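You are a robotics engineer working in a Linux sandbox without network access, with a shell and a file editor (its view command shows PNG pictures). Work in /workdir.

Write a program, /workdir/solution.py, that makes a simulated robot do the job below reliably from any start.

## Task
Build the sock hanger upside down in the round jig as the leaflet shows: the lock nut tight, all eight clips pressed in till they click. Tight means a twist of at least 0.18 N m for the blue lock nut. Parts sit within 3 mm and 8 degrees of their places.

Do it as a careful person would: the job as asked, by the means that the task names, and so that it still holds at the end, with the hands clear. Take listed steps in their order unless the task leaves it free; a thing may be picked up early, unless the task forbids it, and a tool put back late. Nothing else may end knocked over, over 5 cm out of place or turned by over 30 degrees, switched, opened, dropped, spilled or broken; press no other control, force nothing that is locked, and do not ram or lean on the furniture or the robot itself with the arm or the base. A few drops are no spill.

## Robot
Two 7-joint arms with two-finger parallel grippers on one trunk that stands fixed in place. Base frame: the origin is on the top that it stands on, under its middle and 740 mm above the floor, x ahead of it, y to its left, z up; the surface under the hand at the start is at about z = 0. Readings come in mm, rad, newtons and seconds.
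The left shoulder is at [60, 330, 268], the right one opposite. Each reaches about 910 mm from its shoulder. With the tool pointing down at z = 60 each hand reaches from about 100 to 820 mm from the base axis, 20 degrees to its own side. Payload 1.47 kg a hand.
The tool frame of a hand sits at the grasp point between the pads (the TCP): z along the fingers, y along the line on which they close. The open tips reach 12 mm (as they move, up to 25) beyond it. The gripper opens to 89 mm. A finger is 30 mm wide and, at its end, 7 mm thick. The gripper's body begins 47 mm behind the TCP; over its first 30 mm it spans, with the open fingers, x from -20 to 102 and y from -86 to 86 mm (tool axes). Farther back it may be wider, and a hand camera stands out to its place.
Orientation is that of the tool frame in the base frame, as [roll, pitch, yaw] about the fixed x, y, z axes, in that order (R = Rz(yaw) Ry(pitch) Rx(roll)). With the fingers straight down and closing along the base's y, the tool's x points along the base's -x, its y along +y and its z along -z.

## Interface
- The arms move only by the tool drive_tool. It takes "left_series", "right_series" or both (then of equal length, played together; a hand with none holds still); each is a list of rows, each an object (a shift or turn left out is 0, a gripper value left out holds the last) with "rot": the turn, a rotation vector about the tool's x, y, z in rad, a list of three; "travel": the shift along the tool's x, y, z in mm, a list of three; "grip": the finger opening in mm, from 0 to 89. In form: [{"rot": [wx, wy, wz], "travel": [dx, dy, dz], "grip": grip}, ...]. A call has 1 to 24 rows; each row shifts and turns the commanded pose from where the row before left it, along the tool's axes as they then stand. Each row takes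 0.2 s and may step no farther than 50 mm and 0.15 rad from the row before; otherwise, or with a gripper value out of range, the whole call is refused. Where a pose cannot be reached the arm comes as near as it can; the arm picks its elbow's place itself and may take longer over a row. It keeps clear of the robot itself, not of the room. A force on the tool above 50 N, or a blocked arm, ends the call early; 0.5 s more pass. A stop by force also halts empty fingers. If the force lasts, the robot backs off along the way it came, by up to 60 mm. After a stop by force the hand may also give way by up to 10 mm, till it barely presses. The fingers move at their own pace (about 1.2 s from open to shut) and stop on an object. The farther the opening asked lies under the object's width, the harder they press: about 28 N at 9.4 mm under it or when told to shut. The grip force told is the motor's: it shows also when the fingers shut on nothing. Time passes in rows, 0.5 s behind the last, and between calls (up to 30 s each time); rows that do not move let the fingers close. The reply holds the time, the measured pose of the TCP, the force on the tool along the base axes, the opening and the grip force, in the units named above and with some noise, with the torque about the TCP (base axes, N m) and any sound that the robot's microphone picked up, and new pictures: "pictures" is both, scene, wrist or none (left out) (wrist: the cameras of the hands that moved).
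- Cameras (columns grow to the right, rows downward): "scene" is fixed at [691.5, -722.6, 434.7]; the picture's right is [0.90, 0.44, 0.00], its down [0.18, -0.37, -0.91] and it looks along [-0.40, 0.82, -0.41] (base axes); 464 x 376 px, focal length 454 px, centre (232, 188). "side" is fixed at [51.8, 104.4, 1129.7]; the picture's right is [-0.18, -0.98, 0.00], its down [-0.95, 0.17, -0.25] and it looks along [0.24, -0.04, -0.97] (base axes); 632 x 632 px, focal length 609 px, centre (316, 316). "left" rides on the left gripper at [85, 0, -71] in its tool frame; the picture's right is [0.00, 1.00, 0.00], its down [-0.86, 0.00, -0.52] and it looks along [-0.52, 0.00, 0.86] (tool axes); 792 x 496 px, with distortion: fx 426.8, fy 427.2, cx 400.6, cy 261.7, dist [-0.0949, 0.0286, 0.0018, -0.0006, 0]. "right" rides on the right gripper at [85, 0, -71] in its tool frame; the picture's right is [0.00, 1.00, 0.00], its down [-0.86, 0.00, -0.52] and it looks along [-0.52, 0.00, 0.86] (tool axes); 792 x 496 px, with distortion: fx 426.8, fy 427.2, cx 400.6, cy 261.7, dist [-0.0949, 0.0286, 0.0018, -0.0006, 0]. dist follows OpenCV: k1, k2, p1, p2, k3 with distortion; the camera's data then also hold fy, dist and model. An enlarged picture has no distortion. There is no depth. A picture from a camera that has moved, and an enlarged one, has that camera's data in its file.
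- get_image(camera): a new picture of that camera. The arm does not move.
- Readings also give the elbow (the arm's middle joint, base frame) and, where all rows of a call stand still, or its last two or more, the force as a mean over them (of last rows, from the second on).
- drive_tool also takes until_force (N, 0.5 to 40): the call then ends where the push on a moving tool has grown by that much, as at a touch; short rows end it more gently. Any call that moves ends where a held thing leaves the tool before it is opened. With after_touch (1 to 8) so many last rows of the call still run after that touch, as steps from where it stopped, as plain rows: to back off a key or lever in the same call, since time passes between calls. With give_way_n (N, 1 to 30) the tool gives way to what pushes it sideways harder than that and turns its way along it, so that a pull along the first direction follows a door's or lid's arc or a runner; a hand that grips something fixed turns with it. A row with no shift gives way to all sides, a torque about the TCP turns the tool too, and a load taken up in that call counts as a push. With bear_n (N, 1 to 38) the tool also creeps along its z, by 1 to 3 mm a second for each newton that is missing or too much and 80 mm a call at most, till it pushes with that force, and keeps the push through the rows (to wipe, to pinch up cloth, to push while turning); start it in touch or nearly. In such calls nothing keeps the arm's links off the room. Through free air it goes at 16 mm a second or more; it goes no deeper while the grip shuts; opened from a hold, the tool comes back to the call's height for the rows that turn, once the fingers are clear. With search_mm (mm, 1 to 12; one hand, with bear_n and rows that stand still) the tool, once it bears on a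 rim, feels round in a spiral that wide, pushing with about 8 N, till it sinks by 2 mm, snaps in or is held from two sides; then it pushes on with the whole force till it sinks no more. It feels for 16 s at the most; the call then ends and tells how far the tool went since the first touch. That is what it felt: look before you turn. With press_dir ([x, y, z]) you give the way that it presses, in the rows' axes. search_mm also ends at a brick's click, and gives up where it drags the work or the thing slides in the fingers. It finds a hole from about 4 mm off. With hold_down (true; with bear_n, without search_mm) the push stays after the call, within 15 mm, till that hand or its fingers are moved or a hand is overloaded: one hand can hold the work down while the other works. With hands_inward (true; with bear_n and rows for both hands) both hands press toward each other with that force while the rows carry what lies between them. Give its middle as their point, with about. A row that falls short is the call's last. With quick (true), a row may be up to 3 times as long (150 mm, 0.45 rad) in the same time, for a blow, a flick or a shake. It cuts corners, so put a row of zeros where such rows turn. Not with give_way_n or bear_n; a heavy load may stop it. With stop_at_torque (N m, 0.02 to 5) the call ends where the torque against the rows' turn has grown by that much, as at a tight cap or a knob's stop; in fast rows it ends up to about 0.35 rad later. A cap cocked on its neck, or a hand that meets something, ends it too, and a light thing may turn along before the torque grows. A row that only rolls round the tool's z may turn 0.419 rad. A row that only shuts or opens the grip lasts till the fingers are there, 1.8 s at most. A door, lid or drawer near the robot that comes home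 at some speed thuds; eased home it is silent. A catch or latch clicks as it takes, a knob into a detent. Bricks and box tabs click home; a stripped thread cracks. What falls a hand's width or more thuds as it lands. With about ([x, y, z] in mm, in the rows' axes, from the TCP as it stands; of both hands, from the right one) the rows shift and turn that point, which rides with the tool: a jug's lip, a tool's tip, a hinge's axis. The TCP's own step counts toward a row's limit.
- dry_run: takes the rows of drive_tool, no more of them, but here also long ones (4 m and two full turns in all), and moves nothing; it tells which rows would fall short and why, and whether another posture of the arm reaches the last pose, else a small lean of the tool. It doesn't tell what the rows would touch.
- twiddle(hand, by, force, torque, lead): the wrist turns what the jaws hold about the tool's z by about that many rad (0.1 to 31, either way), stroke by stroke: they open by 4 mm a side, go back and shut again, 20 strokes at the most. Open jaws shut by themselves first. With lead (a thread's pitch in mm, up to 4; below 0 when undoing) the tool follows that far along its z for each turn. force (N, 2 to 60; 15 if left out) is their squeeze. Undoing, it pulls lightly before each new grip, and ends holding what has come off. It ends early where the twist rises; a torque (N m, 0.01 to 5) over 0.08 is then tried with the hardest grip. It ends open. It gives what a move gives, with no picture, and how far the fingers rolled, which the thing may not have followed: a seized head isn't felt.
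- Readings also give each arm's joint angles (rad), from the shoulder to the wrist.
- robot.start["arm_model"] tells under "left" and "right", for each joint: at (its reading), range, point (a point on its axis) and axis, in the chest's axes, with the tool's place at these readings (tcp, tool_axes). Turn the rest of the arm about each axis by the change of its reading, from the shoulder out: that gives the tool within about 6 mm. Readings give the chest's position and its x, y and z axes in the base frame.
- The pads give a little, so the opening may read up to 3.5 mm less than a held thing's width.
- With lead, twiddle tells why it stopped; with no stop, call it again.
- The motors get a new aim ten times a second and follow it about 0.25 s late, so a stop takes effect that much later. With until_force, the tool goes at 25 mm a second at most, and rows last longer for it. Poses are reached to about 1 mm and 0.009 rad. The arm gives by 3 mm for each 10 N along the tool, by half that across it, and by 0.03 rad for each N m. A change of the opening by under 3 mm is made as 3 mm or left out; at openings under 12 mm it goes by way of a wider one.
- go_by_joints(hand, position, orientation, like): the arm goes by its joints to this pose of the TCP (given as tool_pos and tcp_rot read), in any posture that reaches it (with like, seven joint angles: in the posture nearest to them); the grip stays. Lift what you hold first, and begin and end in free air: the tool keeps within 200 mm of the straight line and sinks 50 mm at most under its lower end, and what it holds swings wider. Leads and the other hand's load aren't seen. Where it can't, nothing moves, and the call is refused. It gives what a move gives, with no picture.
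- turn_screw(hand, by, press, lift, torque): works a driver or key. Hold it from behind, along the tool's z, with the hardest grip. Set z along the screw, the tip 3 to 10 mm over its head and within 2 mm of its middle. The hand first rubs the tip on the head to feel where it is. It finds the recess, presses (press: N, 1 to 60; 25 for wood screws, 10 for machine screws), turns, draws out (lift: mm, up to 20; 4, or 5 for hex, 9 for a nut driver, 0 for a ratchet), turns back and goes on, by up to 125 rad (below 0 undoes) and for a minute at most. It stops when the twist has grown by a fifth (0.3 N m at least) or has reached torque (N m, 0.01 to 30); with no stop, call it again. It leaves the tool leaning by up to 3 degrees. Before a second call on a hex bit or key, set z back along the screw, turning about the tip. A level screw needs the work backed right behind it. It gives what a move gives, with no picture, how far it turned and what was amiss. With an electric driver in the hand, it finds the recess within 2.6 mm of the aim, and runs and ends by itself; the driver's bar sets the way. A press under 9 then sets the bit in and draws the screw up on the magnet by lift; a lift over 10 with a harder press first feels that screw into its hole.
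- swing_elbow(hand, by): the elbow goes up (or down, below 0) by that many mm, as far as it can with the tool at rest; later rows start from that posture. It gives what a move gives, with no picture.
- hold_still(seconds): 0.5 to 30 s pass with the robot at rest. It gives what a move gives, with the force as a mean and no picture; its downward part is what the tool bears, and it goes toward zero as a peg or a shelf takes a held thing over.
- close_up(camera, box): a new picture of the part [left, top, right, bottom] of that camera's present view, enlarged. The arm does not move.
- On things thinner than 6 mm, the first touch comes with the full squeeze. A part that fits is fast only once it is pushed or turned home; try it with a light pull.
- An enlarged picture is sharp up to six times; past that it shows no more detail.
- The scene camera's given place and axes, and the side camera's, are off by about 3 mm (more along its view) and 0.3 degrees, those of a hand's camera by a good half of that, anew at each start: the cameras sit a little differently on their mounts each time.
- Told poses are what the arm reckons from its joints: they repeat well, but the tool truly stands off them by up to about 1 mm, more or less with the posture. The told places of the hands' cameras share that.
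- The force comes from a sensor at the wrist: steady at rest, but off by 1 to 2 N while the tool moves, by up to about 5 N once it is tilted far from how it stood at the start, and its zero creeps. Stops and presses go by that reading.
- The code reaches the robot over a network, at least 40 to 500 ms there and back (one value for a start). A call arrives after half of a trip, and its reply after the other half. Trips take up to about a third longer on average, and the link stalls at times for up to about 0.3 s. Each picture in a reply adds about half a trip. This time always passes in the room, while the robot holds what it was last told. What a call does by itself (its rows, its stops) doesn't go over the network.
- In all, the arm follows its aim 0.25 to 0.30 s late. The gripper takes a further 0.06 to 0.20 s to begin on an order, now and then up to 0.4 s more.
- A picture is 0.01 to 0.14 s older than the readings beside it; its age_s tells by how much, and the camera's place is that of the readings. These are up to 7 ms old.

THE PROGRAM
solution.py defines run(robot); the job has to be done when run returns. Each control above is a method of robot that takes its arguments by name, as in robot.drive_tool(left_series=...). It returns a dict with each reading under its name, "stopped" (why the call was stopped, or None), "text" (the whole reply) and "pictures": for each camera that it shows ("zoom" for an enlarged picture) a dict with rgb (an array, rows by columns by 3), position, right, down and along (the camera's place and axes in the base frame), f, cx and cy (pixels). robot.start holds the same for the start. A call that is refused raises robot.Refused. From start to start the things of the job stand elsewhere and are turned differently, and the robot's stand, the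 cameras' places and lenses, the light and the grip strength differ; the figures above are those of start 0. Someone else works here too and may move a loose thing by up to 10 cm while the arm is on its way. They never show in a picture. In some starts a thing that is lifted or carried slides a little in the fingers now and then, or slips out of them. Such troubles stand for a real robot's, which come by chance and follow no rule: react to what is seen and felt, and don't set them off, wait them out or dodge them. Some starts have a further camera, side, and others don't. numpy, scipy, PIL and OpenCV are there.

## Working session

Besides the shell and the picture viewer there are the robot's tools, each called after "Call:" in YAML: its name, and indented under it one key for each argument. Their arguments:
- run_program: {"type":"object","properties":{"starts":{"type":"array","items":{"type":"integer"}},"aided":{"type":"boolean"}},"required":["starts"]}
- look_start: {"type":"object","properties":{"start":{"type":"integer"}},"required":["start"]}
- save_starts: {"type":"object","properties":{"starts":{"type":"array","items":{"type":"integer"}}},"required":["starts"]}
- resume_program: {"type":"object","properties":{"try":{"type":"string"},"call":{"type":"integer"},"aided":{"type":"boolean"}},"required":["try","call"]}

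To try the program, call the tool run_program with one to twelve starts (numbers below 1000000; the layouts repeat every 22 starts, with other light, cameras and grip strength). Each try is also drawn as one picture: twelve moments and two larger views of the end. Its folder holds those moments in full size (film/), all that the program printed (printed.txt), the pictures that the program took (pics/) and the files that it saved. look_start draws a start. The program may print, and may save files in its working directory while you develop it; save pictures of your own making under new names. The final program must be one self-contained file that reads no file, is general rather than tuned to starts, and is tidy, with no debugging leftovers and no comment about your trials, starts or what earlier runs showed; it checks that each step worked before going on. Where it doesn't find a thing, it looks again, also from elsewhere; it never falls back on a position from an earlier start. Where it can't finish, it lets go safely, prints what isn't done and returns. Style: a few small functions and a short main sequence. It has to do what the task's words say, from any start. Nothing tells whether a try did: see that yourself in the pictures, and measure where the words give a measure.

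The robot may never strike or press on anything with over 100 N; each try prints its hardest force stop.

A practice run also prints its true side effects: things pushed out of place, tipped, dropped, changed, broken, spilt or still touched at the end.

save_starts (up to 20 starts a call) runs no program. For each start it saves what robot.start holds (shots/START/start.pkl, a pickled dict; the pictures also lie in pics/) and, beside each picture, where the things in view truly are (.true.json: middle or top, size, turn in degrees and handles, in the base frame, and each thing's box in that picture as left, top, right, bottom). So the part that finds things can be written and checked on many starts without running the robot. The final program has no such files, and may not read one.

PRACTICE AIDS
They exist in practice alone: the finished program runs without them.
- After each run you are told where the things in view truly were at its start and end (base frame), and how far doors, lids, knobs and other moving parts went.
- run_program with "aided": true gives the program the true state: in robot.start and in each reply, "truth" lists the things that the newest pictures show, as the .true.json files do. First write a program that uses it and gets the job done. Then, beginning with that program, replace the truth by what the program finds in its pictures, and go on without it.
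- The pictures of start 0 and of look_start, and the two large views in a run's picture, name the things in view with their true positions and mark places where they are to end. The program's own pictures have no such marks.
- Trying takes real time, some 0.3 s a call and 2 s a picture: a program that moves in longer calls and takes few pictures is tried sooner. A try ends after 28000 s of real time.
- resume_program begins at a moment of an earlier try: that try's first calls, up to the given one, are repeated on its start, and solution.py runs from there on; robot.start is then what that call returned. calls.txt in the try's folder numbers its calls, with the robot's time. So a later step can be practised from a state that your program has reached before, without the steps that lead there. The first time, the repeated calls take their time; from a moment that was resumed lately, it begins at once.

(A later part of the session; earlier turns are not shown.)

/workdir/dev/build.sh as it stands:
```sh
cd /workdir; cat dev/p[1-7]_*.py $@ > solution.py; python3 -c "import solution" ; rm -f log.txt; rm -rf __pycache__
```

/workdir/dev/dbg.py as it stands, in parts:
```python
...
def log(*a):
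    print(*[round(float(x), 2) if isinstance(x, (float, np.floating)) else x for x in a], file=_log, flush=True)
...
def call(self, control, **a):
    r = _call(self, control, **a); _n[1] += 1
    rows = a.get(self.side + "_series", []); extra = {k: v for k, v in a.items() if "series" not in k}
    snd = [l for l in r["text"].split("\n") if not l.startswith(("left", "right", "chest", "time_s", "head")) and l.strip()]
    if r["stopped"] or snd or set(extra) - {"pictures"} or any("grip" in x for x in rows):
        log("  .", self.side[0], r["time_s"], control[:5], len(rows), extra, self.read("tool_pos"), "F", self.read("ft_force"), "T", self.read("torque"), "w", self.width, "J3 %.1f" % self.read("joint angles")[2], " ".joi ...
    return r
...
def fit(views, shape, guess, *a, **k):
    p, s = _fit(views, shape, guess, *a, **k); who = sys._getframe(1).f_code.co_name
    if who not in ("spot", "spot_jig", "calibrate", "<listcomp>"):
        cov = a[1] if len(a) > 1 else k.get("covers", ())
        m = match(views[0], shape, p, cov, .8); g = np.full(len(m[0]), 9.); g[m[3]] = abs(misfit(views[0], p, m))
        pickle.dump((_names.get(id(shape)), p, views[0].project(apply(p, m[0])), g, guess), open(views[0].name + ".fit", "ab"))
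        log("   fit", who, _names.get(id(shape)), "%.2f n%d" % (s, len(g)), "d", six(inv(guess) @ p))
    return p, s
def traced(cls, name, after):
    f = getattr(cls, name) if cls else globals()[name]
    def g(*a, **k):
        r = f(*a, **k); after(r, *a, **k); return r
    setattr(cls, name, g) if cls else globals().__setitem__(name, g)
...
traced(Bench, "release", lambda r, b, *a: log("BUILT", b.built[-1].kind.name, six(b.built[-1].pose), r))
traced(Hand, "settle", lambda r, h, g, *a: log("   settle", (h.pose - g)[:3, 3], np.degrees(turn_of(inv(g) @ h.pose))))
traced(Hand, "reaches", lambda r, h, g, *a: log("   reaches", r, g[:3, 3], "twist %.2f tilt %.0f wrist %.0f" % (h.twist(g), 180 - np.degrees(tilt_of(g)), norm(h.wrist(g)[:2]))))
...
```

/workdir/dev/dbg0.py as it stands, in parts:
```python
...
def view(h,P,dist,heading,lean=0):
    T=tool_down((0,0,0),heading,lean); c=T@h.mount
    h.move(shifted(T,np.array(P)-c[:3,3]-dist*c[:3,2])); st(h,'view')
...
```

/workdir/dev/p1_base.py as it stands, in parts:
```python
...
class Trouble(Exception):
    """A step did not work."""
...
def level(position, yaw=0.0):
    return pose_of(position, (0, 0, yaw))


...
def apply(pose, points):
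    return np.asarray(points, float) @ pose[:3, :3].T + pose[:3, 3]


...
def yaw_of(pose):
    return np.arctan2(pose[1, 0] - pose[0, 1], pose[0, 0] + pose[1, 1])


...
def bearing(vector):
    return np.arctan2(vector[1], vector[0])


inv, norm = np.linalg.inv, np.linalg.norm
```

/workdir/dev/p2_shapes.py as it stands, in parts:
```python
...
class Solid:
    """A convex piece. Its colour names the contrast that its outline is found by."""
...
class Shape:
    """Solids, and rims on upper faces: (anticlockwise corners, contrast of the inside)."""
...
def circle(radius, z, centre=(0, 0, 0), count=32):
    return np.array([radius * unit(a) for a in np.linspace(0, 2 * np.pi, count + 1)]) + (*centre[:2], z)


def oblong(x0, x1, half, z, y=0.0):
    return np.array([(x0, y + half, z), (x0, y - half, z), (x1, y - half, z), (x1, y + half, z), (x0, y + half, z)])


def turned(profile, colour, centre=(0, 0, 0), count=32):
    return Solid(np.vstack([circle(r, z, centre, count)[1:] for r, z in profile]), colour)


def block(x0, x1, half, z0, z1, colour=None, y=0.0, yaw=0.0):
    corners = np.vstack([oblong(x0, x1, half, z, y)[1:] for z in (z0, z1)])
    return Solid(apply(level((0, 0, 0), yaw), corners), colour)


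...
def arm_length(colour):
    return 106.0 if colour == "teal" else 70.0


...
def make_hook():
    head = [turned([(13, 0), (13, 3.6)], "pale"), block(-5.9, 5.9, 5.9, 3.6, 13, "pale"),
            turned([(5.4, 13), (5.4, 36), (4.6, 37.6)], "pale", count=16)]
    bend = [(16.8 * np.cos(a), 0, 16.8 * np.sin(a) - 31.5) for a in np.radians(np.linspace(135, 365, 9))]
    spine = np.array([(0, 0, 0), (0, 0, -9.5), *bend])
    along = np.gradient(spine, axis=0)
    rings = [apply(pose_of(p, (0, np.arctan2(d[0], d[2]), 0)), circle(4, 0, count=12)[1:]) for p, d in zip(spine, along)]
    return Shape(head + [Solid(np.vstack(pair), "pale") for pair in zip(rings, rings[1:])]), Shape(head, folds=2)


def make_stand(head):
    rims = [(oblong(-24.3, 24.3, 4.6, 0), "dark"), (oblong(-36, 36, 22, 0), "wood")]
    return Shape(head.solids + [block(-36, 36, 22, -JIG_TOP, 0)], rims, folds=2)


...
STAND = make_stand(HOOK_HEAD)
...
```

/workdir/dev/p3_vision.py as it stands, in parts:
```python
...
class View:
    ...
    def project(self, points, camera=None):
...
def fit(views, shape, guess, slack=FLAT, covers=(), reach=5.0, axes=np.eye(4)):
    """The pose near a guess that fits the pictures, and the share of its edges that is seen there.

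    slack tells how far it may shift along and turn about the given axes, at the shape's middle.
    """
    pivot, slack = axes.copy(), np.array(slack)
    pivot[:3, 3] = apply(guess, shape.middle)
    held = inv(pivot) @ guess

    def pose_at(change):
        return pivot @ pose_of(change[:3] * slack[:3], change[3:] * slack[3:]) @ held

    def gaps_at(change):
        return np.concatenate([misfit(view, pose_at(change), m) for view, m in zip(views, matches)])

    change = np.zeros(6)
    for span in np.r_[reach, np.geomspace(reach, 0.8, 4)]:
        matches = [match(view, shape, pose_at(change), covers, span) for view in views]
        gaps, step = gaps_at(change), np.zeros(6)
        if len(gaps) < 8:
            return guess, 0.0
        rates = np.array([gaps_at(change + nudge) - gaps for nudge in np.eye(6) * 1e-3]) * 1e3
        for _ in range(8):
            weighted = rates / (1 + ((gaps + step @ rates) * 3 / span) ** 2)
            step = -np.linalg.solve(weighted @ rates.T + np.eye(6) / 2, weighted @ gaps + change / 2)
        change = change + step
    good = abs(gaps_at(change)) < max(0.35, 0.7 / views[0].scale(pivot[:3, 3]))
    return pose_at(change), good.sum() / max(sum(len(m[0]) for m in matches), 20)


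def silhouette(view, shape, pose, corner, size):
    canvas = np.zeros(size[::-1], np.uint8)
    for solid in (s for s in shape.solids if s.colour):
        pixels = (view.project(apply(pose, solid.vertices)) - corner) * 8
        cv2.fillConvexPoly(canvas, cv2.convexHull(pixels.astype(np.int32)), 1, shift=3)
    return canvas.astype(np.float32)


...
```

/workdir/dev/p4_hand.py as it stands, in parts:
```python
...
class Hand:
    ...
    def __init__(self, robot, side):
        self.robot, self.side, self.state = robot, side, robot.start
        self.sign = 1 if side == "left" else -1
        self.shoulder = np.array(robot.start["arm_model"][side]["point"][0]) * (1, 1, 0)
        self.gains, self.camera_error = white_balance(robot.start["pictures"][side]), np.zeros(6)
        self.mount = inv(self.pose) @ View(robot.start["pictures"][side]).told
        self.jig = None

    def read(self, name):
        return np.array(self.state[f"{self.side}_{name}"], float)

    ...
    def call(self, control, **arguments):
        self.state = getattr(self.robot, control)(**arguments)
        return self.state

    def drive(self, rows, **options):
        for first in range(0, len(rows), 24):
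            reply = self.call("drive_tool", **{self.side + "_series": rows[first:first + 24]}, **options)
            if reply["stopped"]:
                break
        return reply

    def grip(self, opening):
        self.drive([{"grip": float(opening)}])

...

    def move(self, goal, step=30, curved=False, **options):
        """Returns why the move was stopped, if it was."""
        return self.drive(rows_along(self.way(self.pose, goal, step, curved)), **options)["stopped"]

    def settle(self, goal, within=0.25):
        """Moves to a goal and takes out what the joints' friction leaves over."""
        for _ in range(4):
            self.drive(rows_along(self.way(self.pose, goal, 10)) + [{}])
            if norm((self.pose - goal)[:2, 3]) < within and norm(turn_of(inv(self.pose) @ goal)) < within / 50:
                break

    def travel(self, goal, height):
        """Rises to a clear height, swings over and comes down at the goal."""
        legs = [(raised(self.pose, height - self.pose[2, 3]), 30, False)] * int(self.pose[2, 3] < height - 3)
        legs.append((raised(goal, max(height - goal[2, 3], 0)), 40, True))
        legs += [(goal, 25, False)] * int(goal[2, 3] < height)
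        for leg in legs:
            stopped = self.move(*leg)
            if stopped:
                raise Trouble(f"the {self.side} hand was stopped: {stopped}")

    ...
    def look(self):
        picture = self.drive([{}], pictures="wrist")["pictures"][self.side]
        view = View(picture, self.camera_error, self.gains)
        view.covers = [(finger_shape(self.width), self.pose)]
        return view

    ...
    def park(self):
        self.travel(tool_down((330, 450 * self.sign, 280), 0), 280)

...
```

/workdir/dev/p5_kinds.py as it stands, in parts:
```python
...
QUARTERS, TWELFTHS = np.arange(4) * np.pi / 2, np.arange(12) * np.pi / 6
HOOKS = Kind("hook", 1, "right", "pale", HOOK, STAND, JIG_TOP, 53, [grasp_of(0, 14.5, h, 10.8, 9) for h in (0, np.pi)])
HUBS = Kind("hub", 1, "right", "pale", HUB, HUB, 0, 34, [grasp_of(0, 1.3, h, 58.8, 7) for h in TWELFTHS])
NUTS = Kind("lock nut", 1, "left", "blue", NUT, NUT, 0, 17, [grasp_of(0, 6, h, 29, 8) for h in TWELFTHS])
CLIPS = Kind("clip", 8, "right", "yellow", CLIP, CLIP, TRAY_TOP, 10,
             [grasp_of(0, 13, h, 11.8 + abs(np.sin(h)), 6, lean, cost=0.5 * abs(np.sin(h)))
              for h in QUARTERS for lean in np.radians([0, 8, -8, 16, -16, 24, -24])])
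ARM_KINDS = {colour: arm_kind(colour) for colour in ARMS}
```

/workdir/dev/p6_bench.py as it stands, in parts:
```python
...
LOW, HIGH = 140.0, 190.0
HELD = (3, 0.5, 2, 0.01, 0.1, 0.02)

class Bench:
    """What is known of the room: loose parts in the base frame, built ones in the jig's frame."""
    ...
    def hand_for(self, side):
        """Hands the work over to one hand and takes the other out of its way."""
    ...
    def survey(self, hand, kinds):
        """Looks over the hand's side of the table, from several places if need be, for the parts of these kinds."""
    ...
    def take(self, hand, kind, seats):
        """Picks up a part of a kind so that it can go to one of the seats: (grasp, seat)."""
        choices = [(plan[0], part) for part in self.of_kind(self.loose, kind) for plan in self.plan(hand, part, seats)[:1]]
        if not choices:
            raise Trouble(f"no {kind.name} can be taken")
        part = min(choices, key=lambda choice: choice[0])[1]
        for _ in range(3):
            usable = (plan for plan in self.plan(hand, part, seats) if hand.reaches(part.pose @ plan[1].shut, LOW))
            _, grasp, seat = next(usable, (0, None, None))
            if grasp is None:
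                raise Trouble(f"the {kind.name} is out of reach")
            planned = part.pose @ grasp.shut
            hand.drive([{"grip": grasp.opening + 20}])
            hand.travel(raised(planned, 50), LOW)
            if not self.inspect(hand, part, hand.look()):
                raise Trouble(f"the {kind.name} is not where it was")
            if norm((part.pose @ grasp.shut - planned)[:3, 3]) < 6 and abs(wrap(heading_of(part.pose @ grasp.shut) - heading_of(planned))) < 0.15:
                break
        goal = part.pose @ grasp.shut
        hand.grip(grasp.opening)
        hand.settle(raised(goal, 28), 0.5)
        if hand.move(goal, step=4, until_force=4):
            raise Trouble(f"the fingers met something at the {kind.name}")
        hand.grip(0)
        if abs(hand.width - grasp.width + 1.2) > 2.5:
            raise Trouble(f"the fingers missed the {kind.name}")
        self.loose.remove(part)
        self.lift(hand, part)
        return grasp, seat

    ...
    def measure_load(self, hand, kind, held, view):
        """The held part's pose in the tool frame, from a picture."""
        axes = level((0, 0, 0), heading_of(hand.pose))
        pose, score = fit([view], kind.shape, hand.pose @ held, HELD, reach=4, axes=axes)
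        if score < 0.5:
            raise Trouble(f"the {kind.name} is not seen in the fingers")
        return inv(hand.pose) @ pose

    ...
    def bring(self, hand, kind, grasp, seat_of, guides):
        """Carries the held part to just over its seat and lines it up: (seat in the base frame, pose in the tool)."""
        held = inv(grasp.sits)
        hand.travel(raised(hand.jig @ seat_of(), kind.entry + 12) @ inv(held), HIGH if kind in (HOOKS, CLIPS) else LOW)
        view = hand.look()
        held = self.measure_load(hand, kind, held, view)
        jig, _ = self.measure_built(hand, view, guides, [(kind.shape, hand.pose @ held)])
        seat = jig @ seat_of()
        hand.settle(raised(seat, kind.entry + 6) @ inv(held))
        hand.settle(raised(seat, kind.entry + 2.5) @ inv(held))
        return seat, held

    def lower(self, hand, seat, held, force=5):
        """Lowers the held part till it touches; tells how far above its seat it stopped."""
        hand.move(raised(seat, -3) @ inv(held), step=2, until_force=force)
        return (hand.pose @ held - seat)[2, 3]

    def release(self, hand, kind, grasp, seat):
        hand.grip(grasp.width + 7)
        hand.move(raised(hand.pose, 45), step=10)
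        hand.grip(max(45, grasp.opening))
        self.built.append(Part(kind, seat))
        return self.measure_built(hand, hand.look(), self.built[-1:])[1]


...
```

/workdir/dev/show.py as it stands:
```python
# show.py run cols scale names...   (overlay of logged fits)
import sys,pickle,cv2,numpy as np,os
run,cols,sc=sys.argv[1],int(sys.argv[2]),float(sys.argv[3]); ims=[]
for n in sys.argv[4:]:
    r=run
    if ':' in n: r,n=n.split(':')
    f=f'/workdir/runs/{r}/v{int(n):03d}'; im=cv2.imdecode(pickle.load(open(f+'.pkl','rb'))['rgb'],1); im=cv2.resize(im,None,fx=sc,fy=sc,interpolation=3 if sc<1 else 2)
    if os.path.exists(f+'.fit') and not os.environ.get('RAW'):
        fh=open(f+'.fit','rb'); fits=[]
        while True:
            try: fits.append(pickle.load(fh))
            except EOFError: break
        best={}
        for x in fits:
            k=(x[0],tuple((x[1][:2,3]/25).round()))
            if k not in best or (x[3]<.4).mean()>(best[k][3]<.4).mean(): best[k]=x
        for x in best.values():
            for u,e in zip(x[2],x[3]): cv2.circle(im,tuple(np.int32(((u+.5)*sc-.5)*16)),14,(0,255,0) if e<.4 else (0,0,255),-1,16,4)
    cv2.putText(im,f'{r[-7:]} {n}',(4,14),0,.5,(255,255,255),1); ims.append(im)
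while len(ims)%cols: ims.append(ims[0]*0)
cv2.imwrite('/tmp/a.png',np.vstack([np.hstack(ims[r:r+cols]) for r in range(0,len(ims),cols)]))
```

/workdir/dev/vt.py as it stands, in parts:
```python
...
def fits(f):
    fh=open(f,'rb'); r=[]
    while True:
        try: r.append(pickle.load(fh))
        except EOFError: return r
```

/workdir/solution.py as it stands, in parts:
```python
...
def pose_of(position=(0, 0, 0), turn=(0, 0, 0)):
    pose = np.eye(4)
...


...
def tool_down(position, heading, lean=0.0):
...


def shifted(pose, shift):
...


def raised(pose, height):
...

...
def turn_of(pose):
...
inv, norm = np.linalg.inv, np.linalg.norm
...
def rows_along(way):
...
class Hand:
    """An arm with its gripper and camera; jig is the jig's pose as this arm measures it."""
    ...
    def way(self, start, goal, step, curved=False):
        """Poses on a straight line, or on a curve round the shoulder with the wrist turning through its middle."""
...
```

View /tmp/a.png

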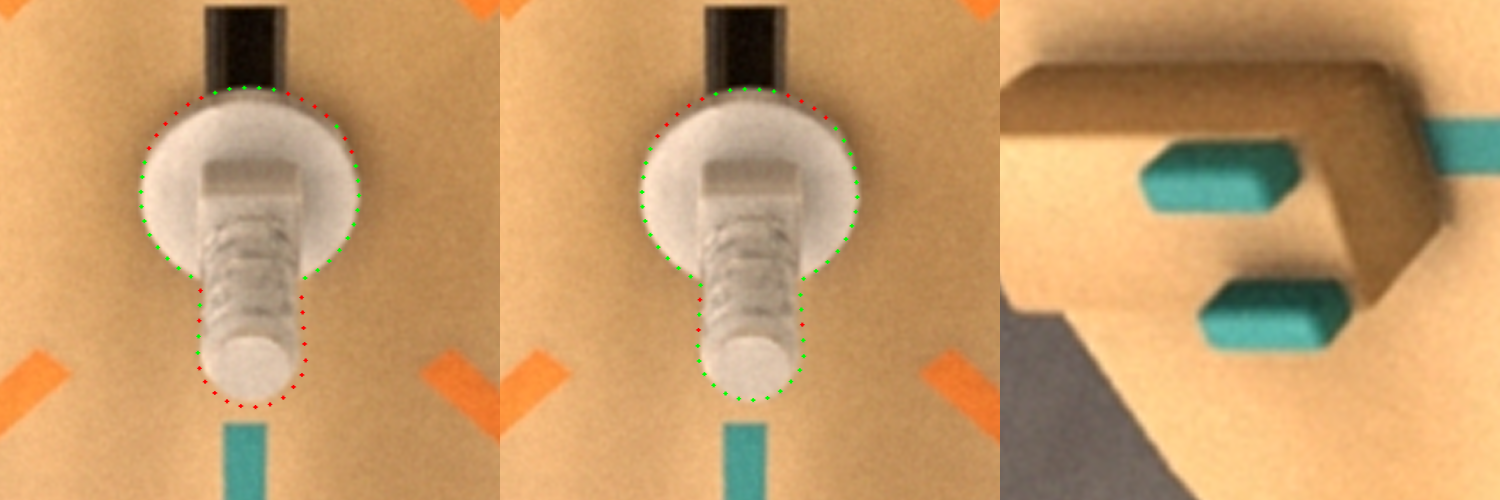

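```bash
cd /workdir; python3 - <<'EOF'
p=open('dev/p2_shapes.py').read()
p=p.replace('''    head = [turned([(13, 0), (13, 3.6)], "pale"), block(-5.9, 5.9, 5.9, 3.6, 13, "pale"),
            turned([(5.4, 13), (5.4, 36), (4.6, 37.6)], "pale", count=16)]''','''    head = [turned([(13, 0), (13, 3.8)], None), block(-5.9, 5.9, 5.9, 3.8, 13, "pale"),
            turned([(5.1, 13), (5.1, 36), (3.8, 38)], "pale", count=16)]
    rims = [(circle(13, 3.8), "pale")]''')
p=p.replace('''    return Shape(head + [Solid(np.vstack(pair), "pale") for pair in zip(rings, rings[1:])]), Shape(head, folds=2)''','''    loop = [Solid(np.vstack(pair), "pale") for pair in zip(rings, rings[1:])]
    return Shape(head + loop, rims, folds=2), Shape(head, rims, folds=2)''')
p=p.replace('''    rims = [(oblong(-24.3, 24.3, 4.6, 0), "dark"), (oblong(-36, 36, 22, 0), "wood")]''','''    rims = head.rims + [(oblong(-24.3, 24.3, 4.6, 0), "dark"), (oblong(-36, 36, 22, 0), "wood")]''')
open('dev/p2_shapes.py','w').write(p)
p=open('dev/p3_vision.py').read()
p=p.replace('''    for solid in (s for s in shape.solids if s.colour):
        pixels = (view.project(apply(pose, solid.vertices)) - corner) * 8''','''    for solid in shape.solids[:-1] if shape is STAND else shape.solids:
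        pixels = (view.project(apply(pose, solid.vertices)) - corner) * 8''')
open('dev/p3_vision.py','w').write(p)
p=open('dev/p6_bench.py').read()
p=p.replace('hand.drive([{"grip": grasp.opening + 20}])','hand.grip(max(grasp.opening, 45))')
p=p.replace('''        pose, score = fit([view], kind.shape, hand.pose @ held, HELD, reach=4, axes=axes)
''','''        fits = [fit([view], kind.shape, hand.pose @ held, slack, reach=4, axes=axes) for slack in (FIRM, SLID)]
        pose, score = fits[fits[1][1] > fits[0][1] + 0.1]
''')
p=p.replace("HELD = (3, 0.5, 2, 0.01, 0.1, 0.02)","FIRM, SLID = (3, 0.5, 0.05, 0.002, 0.002, 0.02), (3, 0.5, 3, 0.01, 0.1, 0.02)")
open('dev/p6_bench.py','w').write(p)
p=open('dev/dbg.py').read()
p=p.replace('" ".join(snd)[:400])','" ".join(snd).replace("the force on the tool changed by as much as was asked; the commanded pose now lies on the row\'s line, as far along as the tool got","TOUCH")[:600])')
p=p.replace('or any("grip" in x for x in rows)','or any(x.get("grip")==0 for x in rows)')
open('dev/dbg.py','w').write(p)
EOF
sh dev/build.sh dev/dbg.py
```

```text
(no output)
```

Call:
run_program:
  starts: [3]

```text
start 3: the program ran to its end; ended at 60 s after 30 calls; force stops 0; side effects: sh hook is still touched; picture: runs/009_start3/film.png
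truly, at the start (base frame, mm): white hanger hook middle [490.0, -181.0, 50.0], turned -59.0 degrees; grey pinned hub middle [496.0, -301.0, 9.0], turned -54.0 degrees; long teal arm middle [215.0, 204.0, 8.0], turned -57.0 degrees; short orange arm middle [219.0, 373.0, 8.0], turned -52.0 degrees; long teal arm middle [295.0, 293.0, 8.0], turned -91.0 degrees; short orange arm middle [297.0, 426.0, 8.0], turned -83.0 degrees; long teal arm middle [338.0, 280.0, 8.0], turned -84.0 degrees; short orange arm middle [349.0, 416.0, 8.0], turned -99.0 degrees; long teal arm middle [434.0, 251.0, 8.0], turned -93.0 degrees; short orange arm middle [426.0, 484.0, 8.0], turned -73.0 degrees; yellow swivel clip middle [273.0, -183.0, 31.0], turned -113.0 degrees; yellow swivel clip middle [255.0, -226.0, 31.0], turned -113.0 degrees; yellow swivel clip middle [237.0, -268.0, 31.0], turned -113.0 degrees; yellow swivel clip middle [219.0, -310.0, 31.0], turned -113.0 degrees; yellow swivel clip middle [319.0, -203.0, 31.0], turned -113.0 degrees; yellow swivel clip middle [301.0, -245.0, 31.0], turned -113.0 degrees
truly, at the end (base frame, mm): white hanger hook middle [365.0, 50.0, 116.0], turned -86.0 degrees; grey pinned hub middle [496.0, -301.0, 9.0], turned -54.0 degrees; long teal arm middle [215.0, 204.0, 8.0], turned -57.0 degrees; short orange arm middle [219.0, 373.0, 8.0], turned -52.0 degrees; long teal arm middle [295.0, 293.0, 8.0], turned -91.0 degrees; short orange arm middle [297.0, 426.0, 8.0], turned -83.0 degrees; long teal arm middle [338.0, 280.0, 8.0], turned -84.0 degrees; short orange arm middle [349.0, 416.0, 8.0], turned -99.0 degrees; long teal arm middle [434.0, 251.0, 8.0], turned -93.0 degrees; short orange arm middle [426.0, 484.0, 8.0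], turned -73.0 degrees; yellow swivel clip middle [273.0, -183.0, 31.0], turned -113.0 degrees; yellow swivel clip middle [255.0, -226.0, 31.0], turned -113.0 degrees; yellow swivel clip middle [237.0, -268.0, 31.0], turned -113.0 degrees; yellow swivel clip middle [219.0, -310.0, 31.0], turned -113.0 degrees; yellow swivel clip middle [319.0, -203.0, 31.0], turned -113.0 degrees; yellow swivel clip middle [301.0, -245.0, 31.0], turned -113.0 degrees
EXC ts[1][1] > fits[0][1] + 0.1]
                  ~~~~^^^^^^^^^^^^^^^^^^^^^^^^^^^^^^^
TypeError: list indices must be integers or slices, not numpy.bool
```

```bash
cd /workdir; cut -c1-200 runs/009_start3/log.txt | sed -n '/BUILT hook/,$p' | head -100
```

```text
(no output)
```

```bash
cd /workdir; sed -i 's/return pose_at(change), good.sum() \/ max(sum(len(m\[0\]) for m in matches), 20)/return pose_at(change), float(good.sum() \/ max(sum(len(m[0]) for m in matches), 20))/' dev/p3_vision.py; sh dev/build.sh dev/dbg.py
```

```text
(no output)
```

Call:
run_program:
  starts: [3]

```text
start 3: the program ran to its end; ended at 205 s after 120 calls; force stops 0; side effects: none; picture: runs/010_start3/film.png
truly, at the start (base frame, mm): white hanger hook middle [490.0, -181.0, 50.0], turned -59.0 degrees; grey pinned hub middle [496.0, -301.0, 9.0], turned -54.0 degrees; long teal arm middle [215.0, 204.0, 8.0], turned -57.0 degrees; short orange arm middle [219.0, 373.0, 8.0], turned -52.0 degrees; long teal arm middle [295.0, 293.0, 8.0], turned -91.0 degrees; short orange arm middle [297.0, 426.0, 8.0], turned -83.0 degrees; long teal arm middle [338.0, 280.0, 8.0], turned -84.0 degrees; short orange arm middle [349.0, 416.0, 8.0], turned -99.0 degrees; long teal arm middle [434.0, 251.0, 8.0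], turned -93.0 degrees; short orange arm middle [426.0, 484.0, 8.0], turned -73.0 degrees; yellow swivel clip middle [273.0, -183.0, 31.0], turned -113.0 degrees; yellow swivel clip middle [255.0, -226.0, 31.0], turned -113.0 degrees; yellow swivel clip middle [237.0, -268.0, 31.0], turned -113.0 degrees; yellow swivel clip middle [219.0, -310.0, 31.0], turned -113.0 degrees; yellow swivel clip middle [319.0, -203.0, 31.0], turned -113.0 degrees; yellow swivel clip middle [301.0, -245.0, 31.0], turned -113.0 degrees
truly, at the end (base frame, mm): white hanger hook middle [365.0, 49.0, 50.0], turned -90.0 degrees; grey pinned hub middle [365.0, 49.0, 71.0], turned -1.0 degrees; long teal arm middle [215.0, 204.0, 8.0], turned -57.0 degrees; short orange arm middle [219.0, 373.0, 8.0], turned -52.0 degrees; long teal arm middle [295.0, 293.0, 8.0], turned -91.0 degrees; short orange arm middle [297.0, 426.0, 8.0], turned -83.0 degrees; long teal arm middle [398.0, 315.0, 8.0], turned -70.0 degrees; short orange arm middle [349.0, 416.0, 8.0], turned -99.0 degrees; long teal arm middle [440.0, 49.0, 80.0], turned 1.0 degrees; short orange arm middle [426.0, 484.0, 8.0], turned -73.0 degrees; yellow swivel clip middle [273.0, -183.0, 31.0], turned -113.0 degrees; yellow swivel clip middle [255.0, -226.0, 31.0], turned -113.0 degrees; yellow swivel clip middle [237.0, -268.0, 31.0], turned -113.0 degrees; yellow swivel clip middle [219.0, -310.0, 31.0], turned -113.0 degrees; yellow swivel clip middle [319.0, -203.0, 31.0], turned -113.0 degrees; yellow swivel clip middle [301.0, -245.0, 31.0], turned -113.0 degrees
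EXC  File "solution.py", line 822, in take
    raise Trouble(f"the {kind.name} is not where it was")
<run_path>.Trouble: the teal arm is not where it was
```

```bash
cd /workdir; cut -c1-170 runs/010_start3/log.txt | sed -n '/BUILT hook/,$p' | head -100
```

```text
BUILT hook [-1.74 -0.12 58.00 | -0.00 0.00 0.50] 0.72
   reaches True [ 496.92 -301.02   22.44] twist 0.57 tilt 0 wrist 438
look v011 right 86.7 [ 496.9 -301.2   72.5] hd 36 J [ 0.2  0.2 -0.2  2.4  0.   0.6 -0.6]
   fit inspect HUB 0.98 n226 d [0.05 0.82 -0.15 | -0.00 -0.02 -0.08]
   fit inspect HUB 0.98 n226 d [-0.05 -0.82 -0.15 | 0.00 0.03 -0.07]
   settle [ 0.43  0.03 -0.09] [-0.03  0.11 -0.2 ]
  . r 91.2 drive 7 {'until_force': 4} [ 496.5 -300.9   22.4] F [ 0.  -0.2  0.3] T [ 0.04  0.01 -0.01] w 73.1 J3 -0.1 
  . r 93.2 drive 1 {} [ 496.6 -301.    22.7] F [0.3 0.2 0.7] T [-0.02  0.06  0.  ] w 58.7 J3 -0.1 
look v012 right 100.8 [365.9  48.9 130.8] hd 90 J [ 0.6  0.2  0.3  2.1 -0.1  0.8 -0.6]
   fit measure_load HUB 0.89 n219 d [0.21 0.25 -0.01 | 0.00 -0.02 0.12]
   fit measure_load HUB 0.91 n219 d [0.05 0.25 -0.31 | 0.01 -0.35 0.12]
   fit measure_built JIG 1.00 n369 d [0.01 0.38 0.02 | -0.00 -0.00 -0.03]
   settle [-0.04 -0.22 -0.17] [ 0.61 -0.15  0.04]
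   settle [-0.24  0.88 -0.17] [-0.09  0.02  0.1 ]
  . r 114.3 drive 20 {'until_force': 5} [365.1  49.5  84.3] F [ 0.1 -0.2  0.6] T [ 0.04  0.01 -0.01] w 58.7 J3 0.2 stopped in row 20 (right hand): TOUCH
height -0.37
look v013 right 119.4 [364.8  49.2 129.7] hd 90 J [ 0.7  0.2  0.2  2.1 -0.1  0.8 -0.6]
   fit measure_built JIG 1.00 n438 d [-0.16 0.29 -0.02 | -0.00 -0.00 -0.01]
   fit measure_built HUB 0.85 n210 d [1.15 -0.17 -0.00 | -0.00 -0.01 -0.08]
BUILT hub [-0.58 -0.28 62.00 | -0.00 -0.01 -0.08] 0.85
look v014 left 131.7 [326.5 102.9 157.6] hd -163 J [ 0.7 -0.3 -0.   2.6 -0.   0.9 -2.1]
look v015 left 134.9 [413.3  -7.5 210. ] hd -100 J [ 0.7  0.1  0.1  2.  -0.   1.1 -1. ]
look v016 left 137.9 [359.4 -27.1 209.5] hd -43 J [ 0.7  0.   0.1  2.1 -0.   1.   0.1]
look v017 left 140.8 [360.8 112.7 148.8] hd 15 J [ 0.6 -0.2  0.1  2.5  0.   0.8  0.9]
look v018 left 144.0 [369.7  79.7 175.5] hd 78 J [ 0.5 -0.2  0.2  2.4  0.1  0.9  2. ]
calib left [365.31 49.66 0.14 | 0.00 0.00 89.89] [-1.18 -0.75  1.39] [-5.23  0.33 -0.16]
look v019 left 149.6 [490.  308.8 320.2] hd 0 J [ 0.3 -0.2 -0.2  2.  -0.   1.4  0.1]
look v020 left 156.2 [300.2 470.3 321. ] hd 74 J [-0.1 -0.7 -0.3  2.4 -0.2  1.5  1. ]
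survey [('lock nut', 503.0, 274.0, -1), ('orange arm', 349.0, 416.0, -99), ('orange arm', 427.0, 483.0, -73), ('orange arm', 297.0, 426.0, -83), ('orange arm', 218.0, 373
   reaches True [434.28 249.8   26.27] twist -1.41 tilt 0 wrist 383
look v021 left 168.1 [434.1 249.8  76.1] hd -93 J [ 0.9 -0.  -0.7  2.5 -0.   0.6 -1.4]
   fit inspect teal 0.98 n208 d [-0.72 0.27 0.16 | -0.00 0.04 -0.06]
   fit inspect teal 0.44 n195 d [3.30 -0.12 0.04 | 0.00 -0.01 -0.07]
   settle [ 0.06  0.4  -0.06] [-0.09 -0.23  0.04]
  . l 173.0 drive 7 {'until_force': 4} [433.7 249.7  26.2] F [-0.8  0.3 -0.3] T [-0.05 -0.11  0.01] w 17.6 J3 -0.6 
  . l 174.2 drive 1 {} [434.8 250.1  26.5] F [-0.7  0.1  0.2] T [-0.09 -0.1   0.01] w 7.9 J3 -0.6 
look v022 left 181.8 [439.7  50.1 117.6] hd 0 J [ 1.   0.2 -0.4  2.2  0.1  0.8  0.6]
   fit measure_load teal 0.69 n158 d [-0.34 -0.05 0.05 | 0.00 0.05 -0.22]
   fit measure_load teal 0.75 n157 d [-0.69 -0.12 0.52 | 0.01 0.71 -0.18]
   fit measure_built JIG 1.00 n208 d [0.11 0.12 -0.01 | 0.00 0.00 0.01]
   fit measure_built HUB 0.00 n0 d [0.00 0.00 0.00 | -0.00 -0.00 -0.00]
   settle [ 0.41 -0.16 -0.29] [ 0.03 -0.05 -0.27]
   settle [ 0.81  0.64 -0.89] [-0.21  0.47  0.3 ]
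  . l 192.7 drive 6 {'until_force': 5} [440.3  49.   98.3] F [-1.1  0.3  1. ] T [-0.04 -0.16  0.  ] w 7.9 J3 -0.5 stopped in row 6 (left hand): TOUCH
height -0.15
look v023 left 197.7 [440.5  49.8 143.2] hd 1 J [ 1.1  0.1 -0.5  2.2  0.1  0.9  0.6]
   fit measure_built JIG 1.00 n178 d [0.16 0.03 0.01 | 0.00 0.00 -0.02]
   fit measure_built teal 0.85 n206 d [-0.13 -0.82 0.01 | 0.00 0.01 0.36]
BUILT teal arm [-1.44 -21.66 72.01 | 0.01 0.01 -89.24] 0.85
   reaches True [337.77 278.65  26.3 ] twist 1.85 tilt 0 wrist 282
look v024 left 204.7 [337.4 278.7  76.2] hd 96 J [ 0.6 -0.4 -0.5  2.9 -0.3  0.6  2.1]
   fit inspect teal 0.03 n194 d [0.55 0.82 -0.00 | -0.00 0.00 -1.07]
   fit inspect teal 0.03 n212 d [-0.45 10.36 0.01 | -0.00 0.00 -6.28]
TROUBLE the teal arm is not where it was
Traceback (most recent call last):
  File "solution.py", line 995, in run
    try: _run(robot)
         ~~~~^^^^^^^
  File "solution.py", line 941, in run
    fit_arm(bench, spoke)
    ~~~~~~~^^^^^^^^^^^^^^
  File "solution.py", line 928, in fit_arm
    grasp, _ = bench.take(hand, kind, [arm_seat(hub, spoke)])
               ~~~~~~~~~~^^^^^^^^^^^^^^^^^^^^^^^^^^^^^^^^^^^^
  File "solution.py", line 822, in take
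    raise Trouble(f"the {kind.name} is not where it was")
<run_path>.Trouble: the teal arm is not where it was

cpu 15.34
```

```bash
cd /workdir; cat > dev/s2.py <<'EOF'

def run(robot):
    np.set_printoptions(precision=2,suppress=True,linewidth=200)
    f=open('log.txt','w')
    h=Hand(robot,'left'); C=[h.pose]
    od=Hand.drive
    def drive(self,rows,**o):
        for r in rows: C[0]=C[0]@pose_of(r.get('travel',(0,0,0)),r.get('rot',(0,0,0)))
        return od(self,rows,**o)
    Hand.drive=drive
    def rep(t): print(t,(h.pose-C[0])[:3,3],np.degrees(turn_of(h.pose@inv(C[0]))),file=f,flush=True)
    def go(g,step=30,extra=0): h.drive(rows_along(h.way(C[0],g,step,True))+[{}]*extra)
    for P,hd in (((440,150,160),0),((300,160,160),-1.5)):
        go(tool_down(P,hd)); rep('arr')
        for k in range(2): h.drive([{}]*3); rep('still')
        for k in range(5): go(raised(C[0],-4),2); rep('down4')
        for k in range(5): go(shifted(C[0],(.4,0,0))); rep('x+.4')
        for k in range(3): go(shifted(C[0],(0,.4,0))); rep('y+.4')
        for k in range(3): go(raised(C[0],15)); go(raised(C[0],-15),3); rep('updown')
        for k in range(3): go(raised(C[0],-10),2); rep('down10')
EOF
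cat dev/p[1-4]_*.py dev/s2.py > solution.py
```

```text
(no output)
```

Call:
run_program:
  starts: [3]

```text
start 3: the program ran to its end; ended at 61 s after 50 calls; force stops 0; side effects: none; picture: runs/011_start3/film.png
truly, at the start (base frame, mm): white hanger hook middle [490.0, -181.0, 50.0], turned -59.0 degrees; grey pinned hub middle [496.0, -301.0, 9.0], turned -54.0 degrees; long teal arm middle [215.0, 204.0, 8.0], turned -57.0 degrees; short orange arm middle [219.0, 373.0, 8.0], turned -52.0 degrees; long teal arm middle [295.0, 293.0, 8.0], turned -91.0 degrees; short orange arm middle [297.0, 426.0, 8.0], turned -83.0 degrees; long teal arm middle [338.0, 280.0, 8.0], turned -84.0 degrees; short orange arm middle [349.0, 416.0, 8.0], turned -99.0 degrees; long teal arm middle [434.0, 251.0, 8.0], turned -93.0 degrees; short orange arm middle [426.0, 484.0, 8.0], turned -73.0 degrees; yellow swivel clip middle [273.0, -183.0, 31.0], turned -113.0 degrees; yellow swivel clip middle [255.0, -226.0, 31.0], turned -113.0 degrees; yellow swivel clip middle [237.0, -268.0, 31.0], turned -113.0 degrees; yellow swivel clip middle [219.0, -310.0, 31.0], turned -113.0 degrees; yellow swivel clip middle [319.0, -203.0, 31.0], turned -113.0 degrees; yellow swivel clip middle [301.0, -245.0, 31.0], turned -113.0 degrees
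truly, at the end (base frame, mm): white hanger hook middle [490.0, -181.0, 50.0], turned -59.0 degrees; grey pinned hub middle [496.0, -301.0, 9.0], turned -54.0 degrees; long teal arm middle [215.0, 204.0, 8.0], turned -57.0 degrees; short orange arm middle [219.0, 373.0, 8.0], turned -52.0 degrees; long teal arm middle [295.0, 293.0, 8.0], turned -91.0 degrees; short orange arm middle [297.0, 426.0, 8.0], turned -83.0 degrees; long teal arm middle [338.0, 280.0, 8.0], turned -84.0 degrees; short orange arm middle [349.0, 416.0, 8.0], turned -99.0 degrees; long teal arm middle [434.0, 251.0, 8.0], turned -93.0 degrees; short orange arm middle [426.0, 484.0, 8.0], turned -73.0 degrees; yellow swivel clip middle [273.0, -183.0, 31.0], turned -113.0 degrees; yellow swivel clip middle [255.0, -226.0, 31.0], turned -113.0 degrees; yellow swivel clip middle [237.0, -268.0, 31.0], turned -113.0 degrees; yellow swivel clip middle [219.0, -310.0, 31.0], turned -113.0 degrees; yellow swivel clip middle [319.0, -203.0, 31.0], turned -113.0 degrees; yellow swivel clip middle [301.0, -245.0, 31.0], turned -113.0 degrees
```

```bash
cd /workdir; cat runs/011_start3/log.txt; python3 dev/show.py 010_start3 2 0.8 12 13 22 23
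```

```text
arr [-0.2 -0.1 -0.6] [ 0.02  0.29 -0.11]
still [-0.2  0.  -0.3] [ 0.02  0.29 -0.17]
still [-0.2  0.  -0.3] [ 0.02  0.29 -0.17]
down4 [-0.2 -0.2 -0.9] [ 0.02  0.29 -0.17]
down4 [ 0.  -0.2 -1.2] [ 0.03  0.29 -0.29]
down4 [-0.1 -0.3 -0.4] [ 0.03  0.29 -0.29]
down4 [-0.1 -0.3 -1.1] [ 0.03  0.29 -0.29]
down4 [ 0.2 -0.5 -1.3] [ 0.03  0.29 -0.29]
x+.4 [-0.2 -0.5 -1.1] [-0.02  0.29 -0.17]
x+.4 [-0.6 -0.4 -1.1] [-0.02  0.29 -0.17]
x+.4 [ 0.3  0.1 -1.4] [-0.02  0.29 -0.17]
x+.4 [-0.2  0.  -1.3] [-0.02  0.29 -0.17]
x+.4 [-0.6  0.  -1.3] [-0.02  0.29 -0.17]
y+.4 [-0.6 -0.4 -1.3] [-0.02  0.29 -0.17]
y+.4 [ 0.   0.2 -1. ] [-0.02  0.29 -0.17]
y+.4 [ 0.  -0.3 -1. ] [-0.02  0.29 -0.17]
updown [ 0.3 -0.5 -0.9] [-0.03  0.29 -0.29]
updown [-0.2 -0.2 -0.9] [ 0.02  0.29 -0.29]
updown [-0.3 -0.1 -0.9] [ 0.03  0.29 -0.29]
down10 [-0.3 -0.2 -0.9] [ 0.03  0.29 -0.29]
down10 [-0.2 -0.4 -1.5] [ 0.03  0.29 -0.29]
down10 [-0.7 -0.3 -0.7] [-0.02  0.29 -0.17]
arr [ 0.1 -0.8 -1.8] [ 0.18 -0.08 -0.17]
still [ 0.4 -0.8 -1.8] [ 0.29 -0.    0.06]
still [ 0.4 -0.8 -1.8] [ 0.29 -0.    0.06]
down4 [ 0.  -0.5 -0.9] [ 0.29 -0.    0.06]
down4 [-0.8 -0.4 -1.3] [ 0.29 -0.    0.06]
down4 [-0.2 -0.4 -1.4] [ 0.29 -0.    0.06]
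down4 [-0.4 -0.6 -1.8] [ 0.29 -0.    0.06]
down4 [-0.2 -0.6 -0.9] [ 0.29 -0.    0.06]
x+.4 [-0.5 -0.7 -0.8] [ 0.29 -0.    0.06]
x+.4 [-0.3  0.3 -0.9] [ 0.29 -0.    0.06]
x+.4 [ 0.1 -0.3 -0.8] [ 0.29 -0.    0.06]
x+.4 [-0.4 -0.3 -0.8] [ 0.29 -0.    0.06]
x+.4 [-0.8 -0.3 -0.8] [ 0.29 -0.    0.06]
y+.4 [-0.8 -0.7 -0.8] [ 0.29 -0.    0.06]
y+.4 [-0.1 -0.1 -1.2] [ 0.29 -0.    0.06]
y+.4 [-0.1 -0.6 -1.2] [ 0.29 -0.    0.06]
updown [-0.6 -0.2 -1. ] [ 0.29 -0.    0.06]
updown [-0.7 -0.4 -0.9] [ 0.29 -0.    0.06]
updown [-0.3 -0.4 -1.5] [ 0.29 -0.    0.06]
down10 [-0.5  0.  -1.2] [ 0.29 -0.    0.06]
down10 [-0.5 -0.4 -1.4] [ 0.29 -0.    0.06]
down10 [-0.9  0.3 -1.6] [ 0.29 -0.    0.06]
```

View /tmp/a.png

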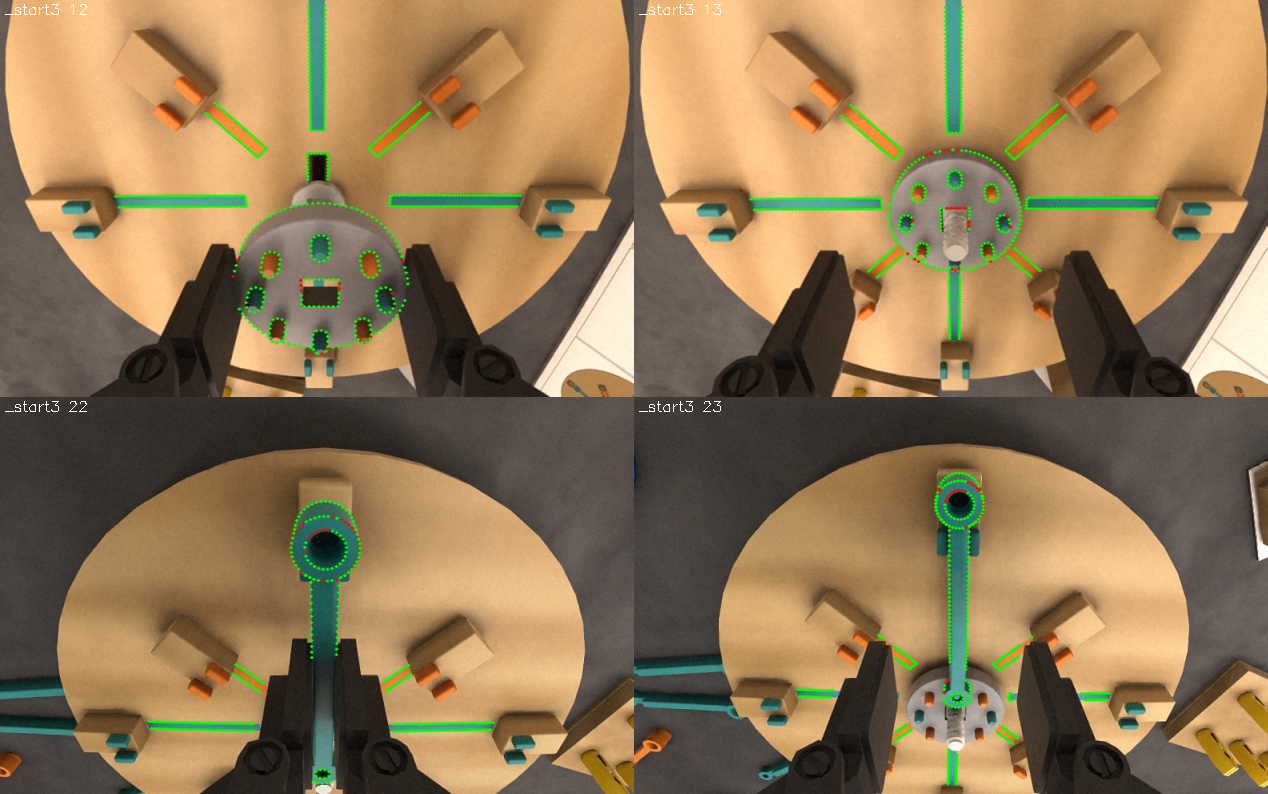

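```bash
cd /workdir; python3 - <<'EOF'
p=open('dev/p4_hand.py').read()
old=p[p.index('    def move(self'):p.index('    def travel(self')]
new='''    def move(self, goal, step=30, curved=False, **options):
        """Moves to a goal, taking out half of what the last move missed by; tells why it was stopped, if it was."""
        start, miss = self.pose, inv(self.aim) @ self.pose
        if norm(miss[:3, 3]) < 1.5 and norm(turn_of(miss)) < 0.015:
            start = self.aim @ pose_of(miss[:3, 3] / 2, turn_of(miss) / 2)
        stopped = self.drive(rows_along(self.way(start, goal, step, curved)), **options)["stopped"]
        self.aim = self.pose if stopped else goal
        return stopped

'''
p=p.replace(old,new).replace("        self.jig = None\n","        self.aim, self.jig = self.pose, None\n")
open('dev/p4_hand.py','w').write(p)
p=open('dev/p6_bench.py').read()
p=p.replace("hand.settle(raised(goal, 28), 0.5)","hand.move(raised(goal, 28), step=10)")
p=p.replace('''        hand.settle(raised(seat, kind.entry + 6) @ inv(held))
        hand.settle(raised(seat, kind.entry + 2.5) @ inv(held))
''','''        for height in (7, 4.5, 2):
            hand.move(raised(seat, kind.entry + height) @ inv(held), step=5)
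''')
open('dev/p6_bench.py','w').write(p)
p=open('dev/dbg.py').read()
p=p.replace('''traced(Hand, "settle", lambda r, h, g, *a: log("   settle", (h.pose - g)[:3, 3], np.degrees(turn_of(inv(g) @ h.pose))))''','''traced(Bench, "bring", lambda r, b, h, *a: log("   over", (h.pose @ r[1] - r[0])[:3, 3], np.degrees(turn_of(inv(r[0]) @ h.pose @ r[1]))))''')
open('dev/dbg.py','w').write(p)
p=open('dev/p7_job.py').read()
p=p[:p.index('def run(robot)')]+'''def fit_nut(bench):
    hand, hub = bench.hand_for("left"), bench.built[1]
    away = bearing(hand.jig[:3, 3] - hand.shoulder) - yaw_of(hand.jig)
    grasp, place = bench.take(hand, NUTS, [level((0, 0, 80), yaw) for yaw in TWELFTHS])
    def seat_of():
        return level((*hub.pose[:2, 3], 80), yaw_of(place))
    seat, held = bench.bring(hand, NUTS, grasp, seat_of, [])
    log("height", bench.lower(hand, seat, held, 3))
    for k in range(10):
        r = hand.call("twiddle", hand="left", by=6.28, lead=3, torque=0.25)
        hand.look()
        if "twist" in r["text"] and k > 2:
            break
    bench.release(hand, NUTS, grasp, seat_of())


def fit_clip(bench, arm):
    hand = bench.hand_for("right")
    def socket():
        return arm.pose @ pose_of((arm_length(arm.kind.colour), 0, 15))
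    grasp, place = bench.take(hand, CLIPS, [socket() @ level((0, 0, 0), yaw) for yaw in (0, np.pi)])
    def seat_of():
        return level(socket()[:3, 3], yaw_of(place))
    seat, held = bench.bring(hand, CLIPS, grasp, seat_of, [arm])
    log("height", bench.lower(hand, seat, held))
    hand.move(raised(hand.pose, -18), step=1, until_force=36)
    log("pressed", (hand.pose @ held - seat)[2, 3])
    bench.release(hand, CLIPS, grasp, seat_of())


def attempt(bench, kinds, step, *arguments):
    for _ in range(3):
        try:
            return step(bench, *arguments)
        except Trouble:
            bench.survey(bench.active, kinds)
    raise Trouble("gave up")


def run(robot):
    bench = Bench(robot)
    attempt(bench, [HOOKS], fit_hook)
    attempt(bench, [HUBS], fit_hub)
    hand = bench.hand_for("left")
    lefts = [NUTS, *ARM_KINDS.values()]
    bench.survey(hand, lefts)
    for spoke in sorted(range(8), key=lambda k: (k % 2, -abs(np.cos(yaw_of(hand.jig) + k * np.pi / 4 - bearing(hand.jig[:3, 3] - hand.shoulder))))):
        attempt(bench, lefts, fit_arm, spoke)
    attempt(bench, lefts, fit_nut)
    for arm in bench.built[2:10]:
        attempt(bench, [CLIPS], fit_clip, arm)
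    bench.active.park()
'''
open('dev/p7_job.py','w').write(p)
EOF
sh dev/build.sh dev/dbg.py
```

```text
(no output)
```

Call:
run_program:
  starts: [3]

```text
start 3: the program ran to its end; ended at 211 s after 78 calls; force stops 0; side effects: none; picture: runs/012_start3/film.png
truly, at the start (base frame, mm): white hanger hook middle [490.0, -181.0, 50.0], turned -59.0 degrees; grey pinned hub middle [496.0, -301.0, 9.0], turned -54.0 degrees; long teal arm middle [215.0, 204.0, 8.0], turned -57.0 degrees; short orange arm middle [219.0, 373.0, 8.0], turned -52.0 degrees; long teal arm middle [295.0, 293.0, 8.0], turned -91.0 degrees; short orange arm middle [297.0, 426.0, 8.0], turned -83.0 degrees; long teal arm middle [338.0, 280.0, 8.0], turned -84.0 degrees; short orange arm middle [349.0, 416.0, 8.0], turned -99.0 degrees; long teal arm middle [434.0, 251.0, 8.0], turned -93.0 degrees; short orange arm middle [426.0, 484.0, 8.0], turned -73.0 degrees; yellow swivel clip middle [273.0, -183.0, 31.0], turned -113.0 degrees; yellow swivel clip middle [255.0, -226.0, 31.0], turned -113.0 degrees; yellow swivel clip middle [237.0, -268.0, 31.0], turned -113.0 degrees; yellow swivel clip middle [219.0, -310.0, 31.0], turned -113.0 degrees; yellow swivel clip middle [319.0, -203.0, 31.0], turned -113.0 degrees; yellow swivel clip middle [301.0, -245.0, 31.0], turned -113.0 degrees
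truly, at the end (base frame, mm): white hanger hook middle [589.0, -143.0, 11.0], turned 153.0 degrees; grey pinned hub middle [496.0, -301.0, 9.0], turned -54.0 degrees; long teal arm middle [215.0, 204.0, 8.0], turned -57.0 degrees; short orange arm middle [219.0, 373.0, 8.0], turned -52.0 degrees; long teal arm middle [295.0, 293.0, 8.0], turned -91.0 degrees; short orange arm middle [297.0, 426.0, 8.0], turned -83.0 degrees; long teal arm middle [338.0, 280.0, 8.0], turned -84.0 degrees; short orange arm middle [349.0, 416.0, 8.0], turned -99.0 degrees; long teal arm middle [434.0, 251.0, 8.0], turned -93.0 degrees; short orange arm middle [426.0, 484.0, 8.0], turned -73.0 degrees; yellow swivel clip middle [273.0, -183.0, 31.0], turned -113.0 degrees; yellow swivel clip middle [255.0, -226.0, 31.0], turned -113.0 degrees; yellow swivel clip middle [237.0, -268.0, 31.0], turned -113.0 degrees; yellow swivel clip middle [219.0, -310.0, 31.0], turned -113.0 degrees; yellow swivel clip middle [319.0, -203.0, 31.0], turned -113.0 degrees; yellow swivel clip middle [301.0, -245.0, 31.0], turned -113.0 degrees
EXC , fit_hook)
    ~~~~~~~^^^^^^^^^^^^^^^^^^^^^^^^^^
  File "solution.py", line 968, in attempt
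    raise Trouble("gave up")
<run_path>.Trouble: gave up
```

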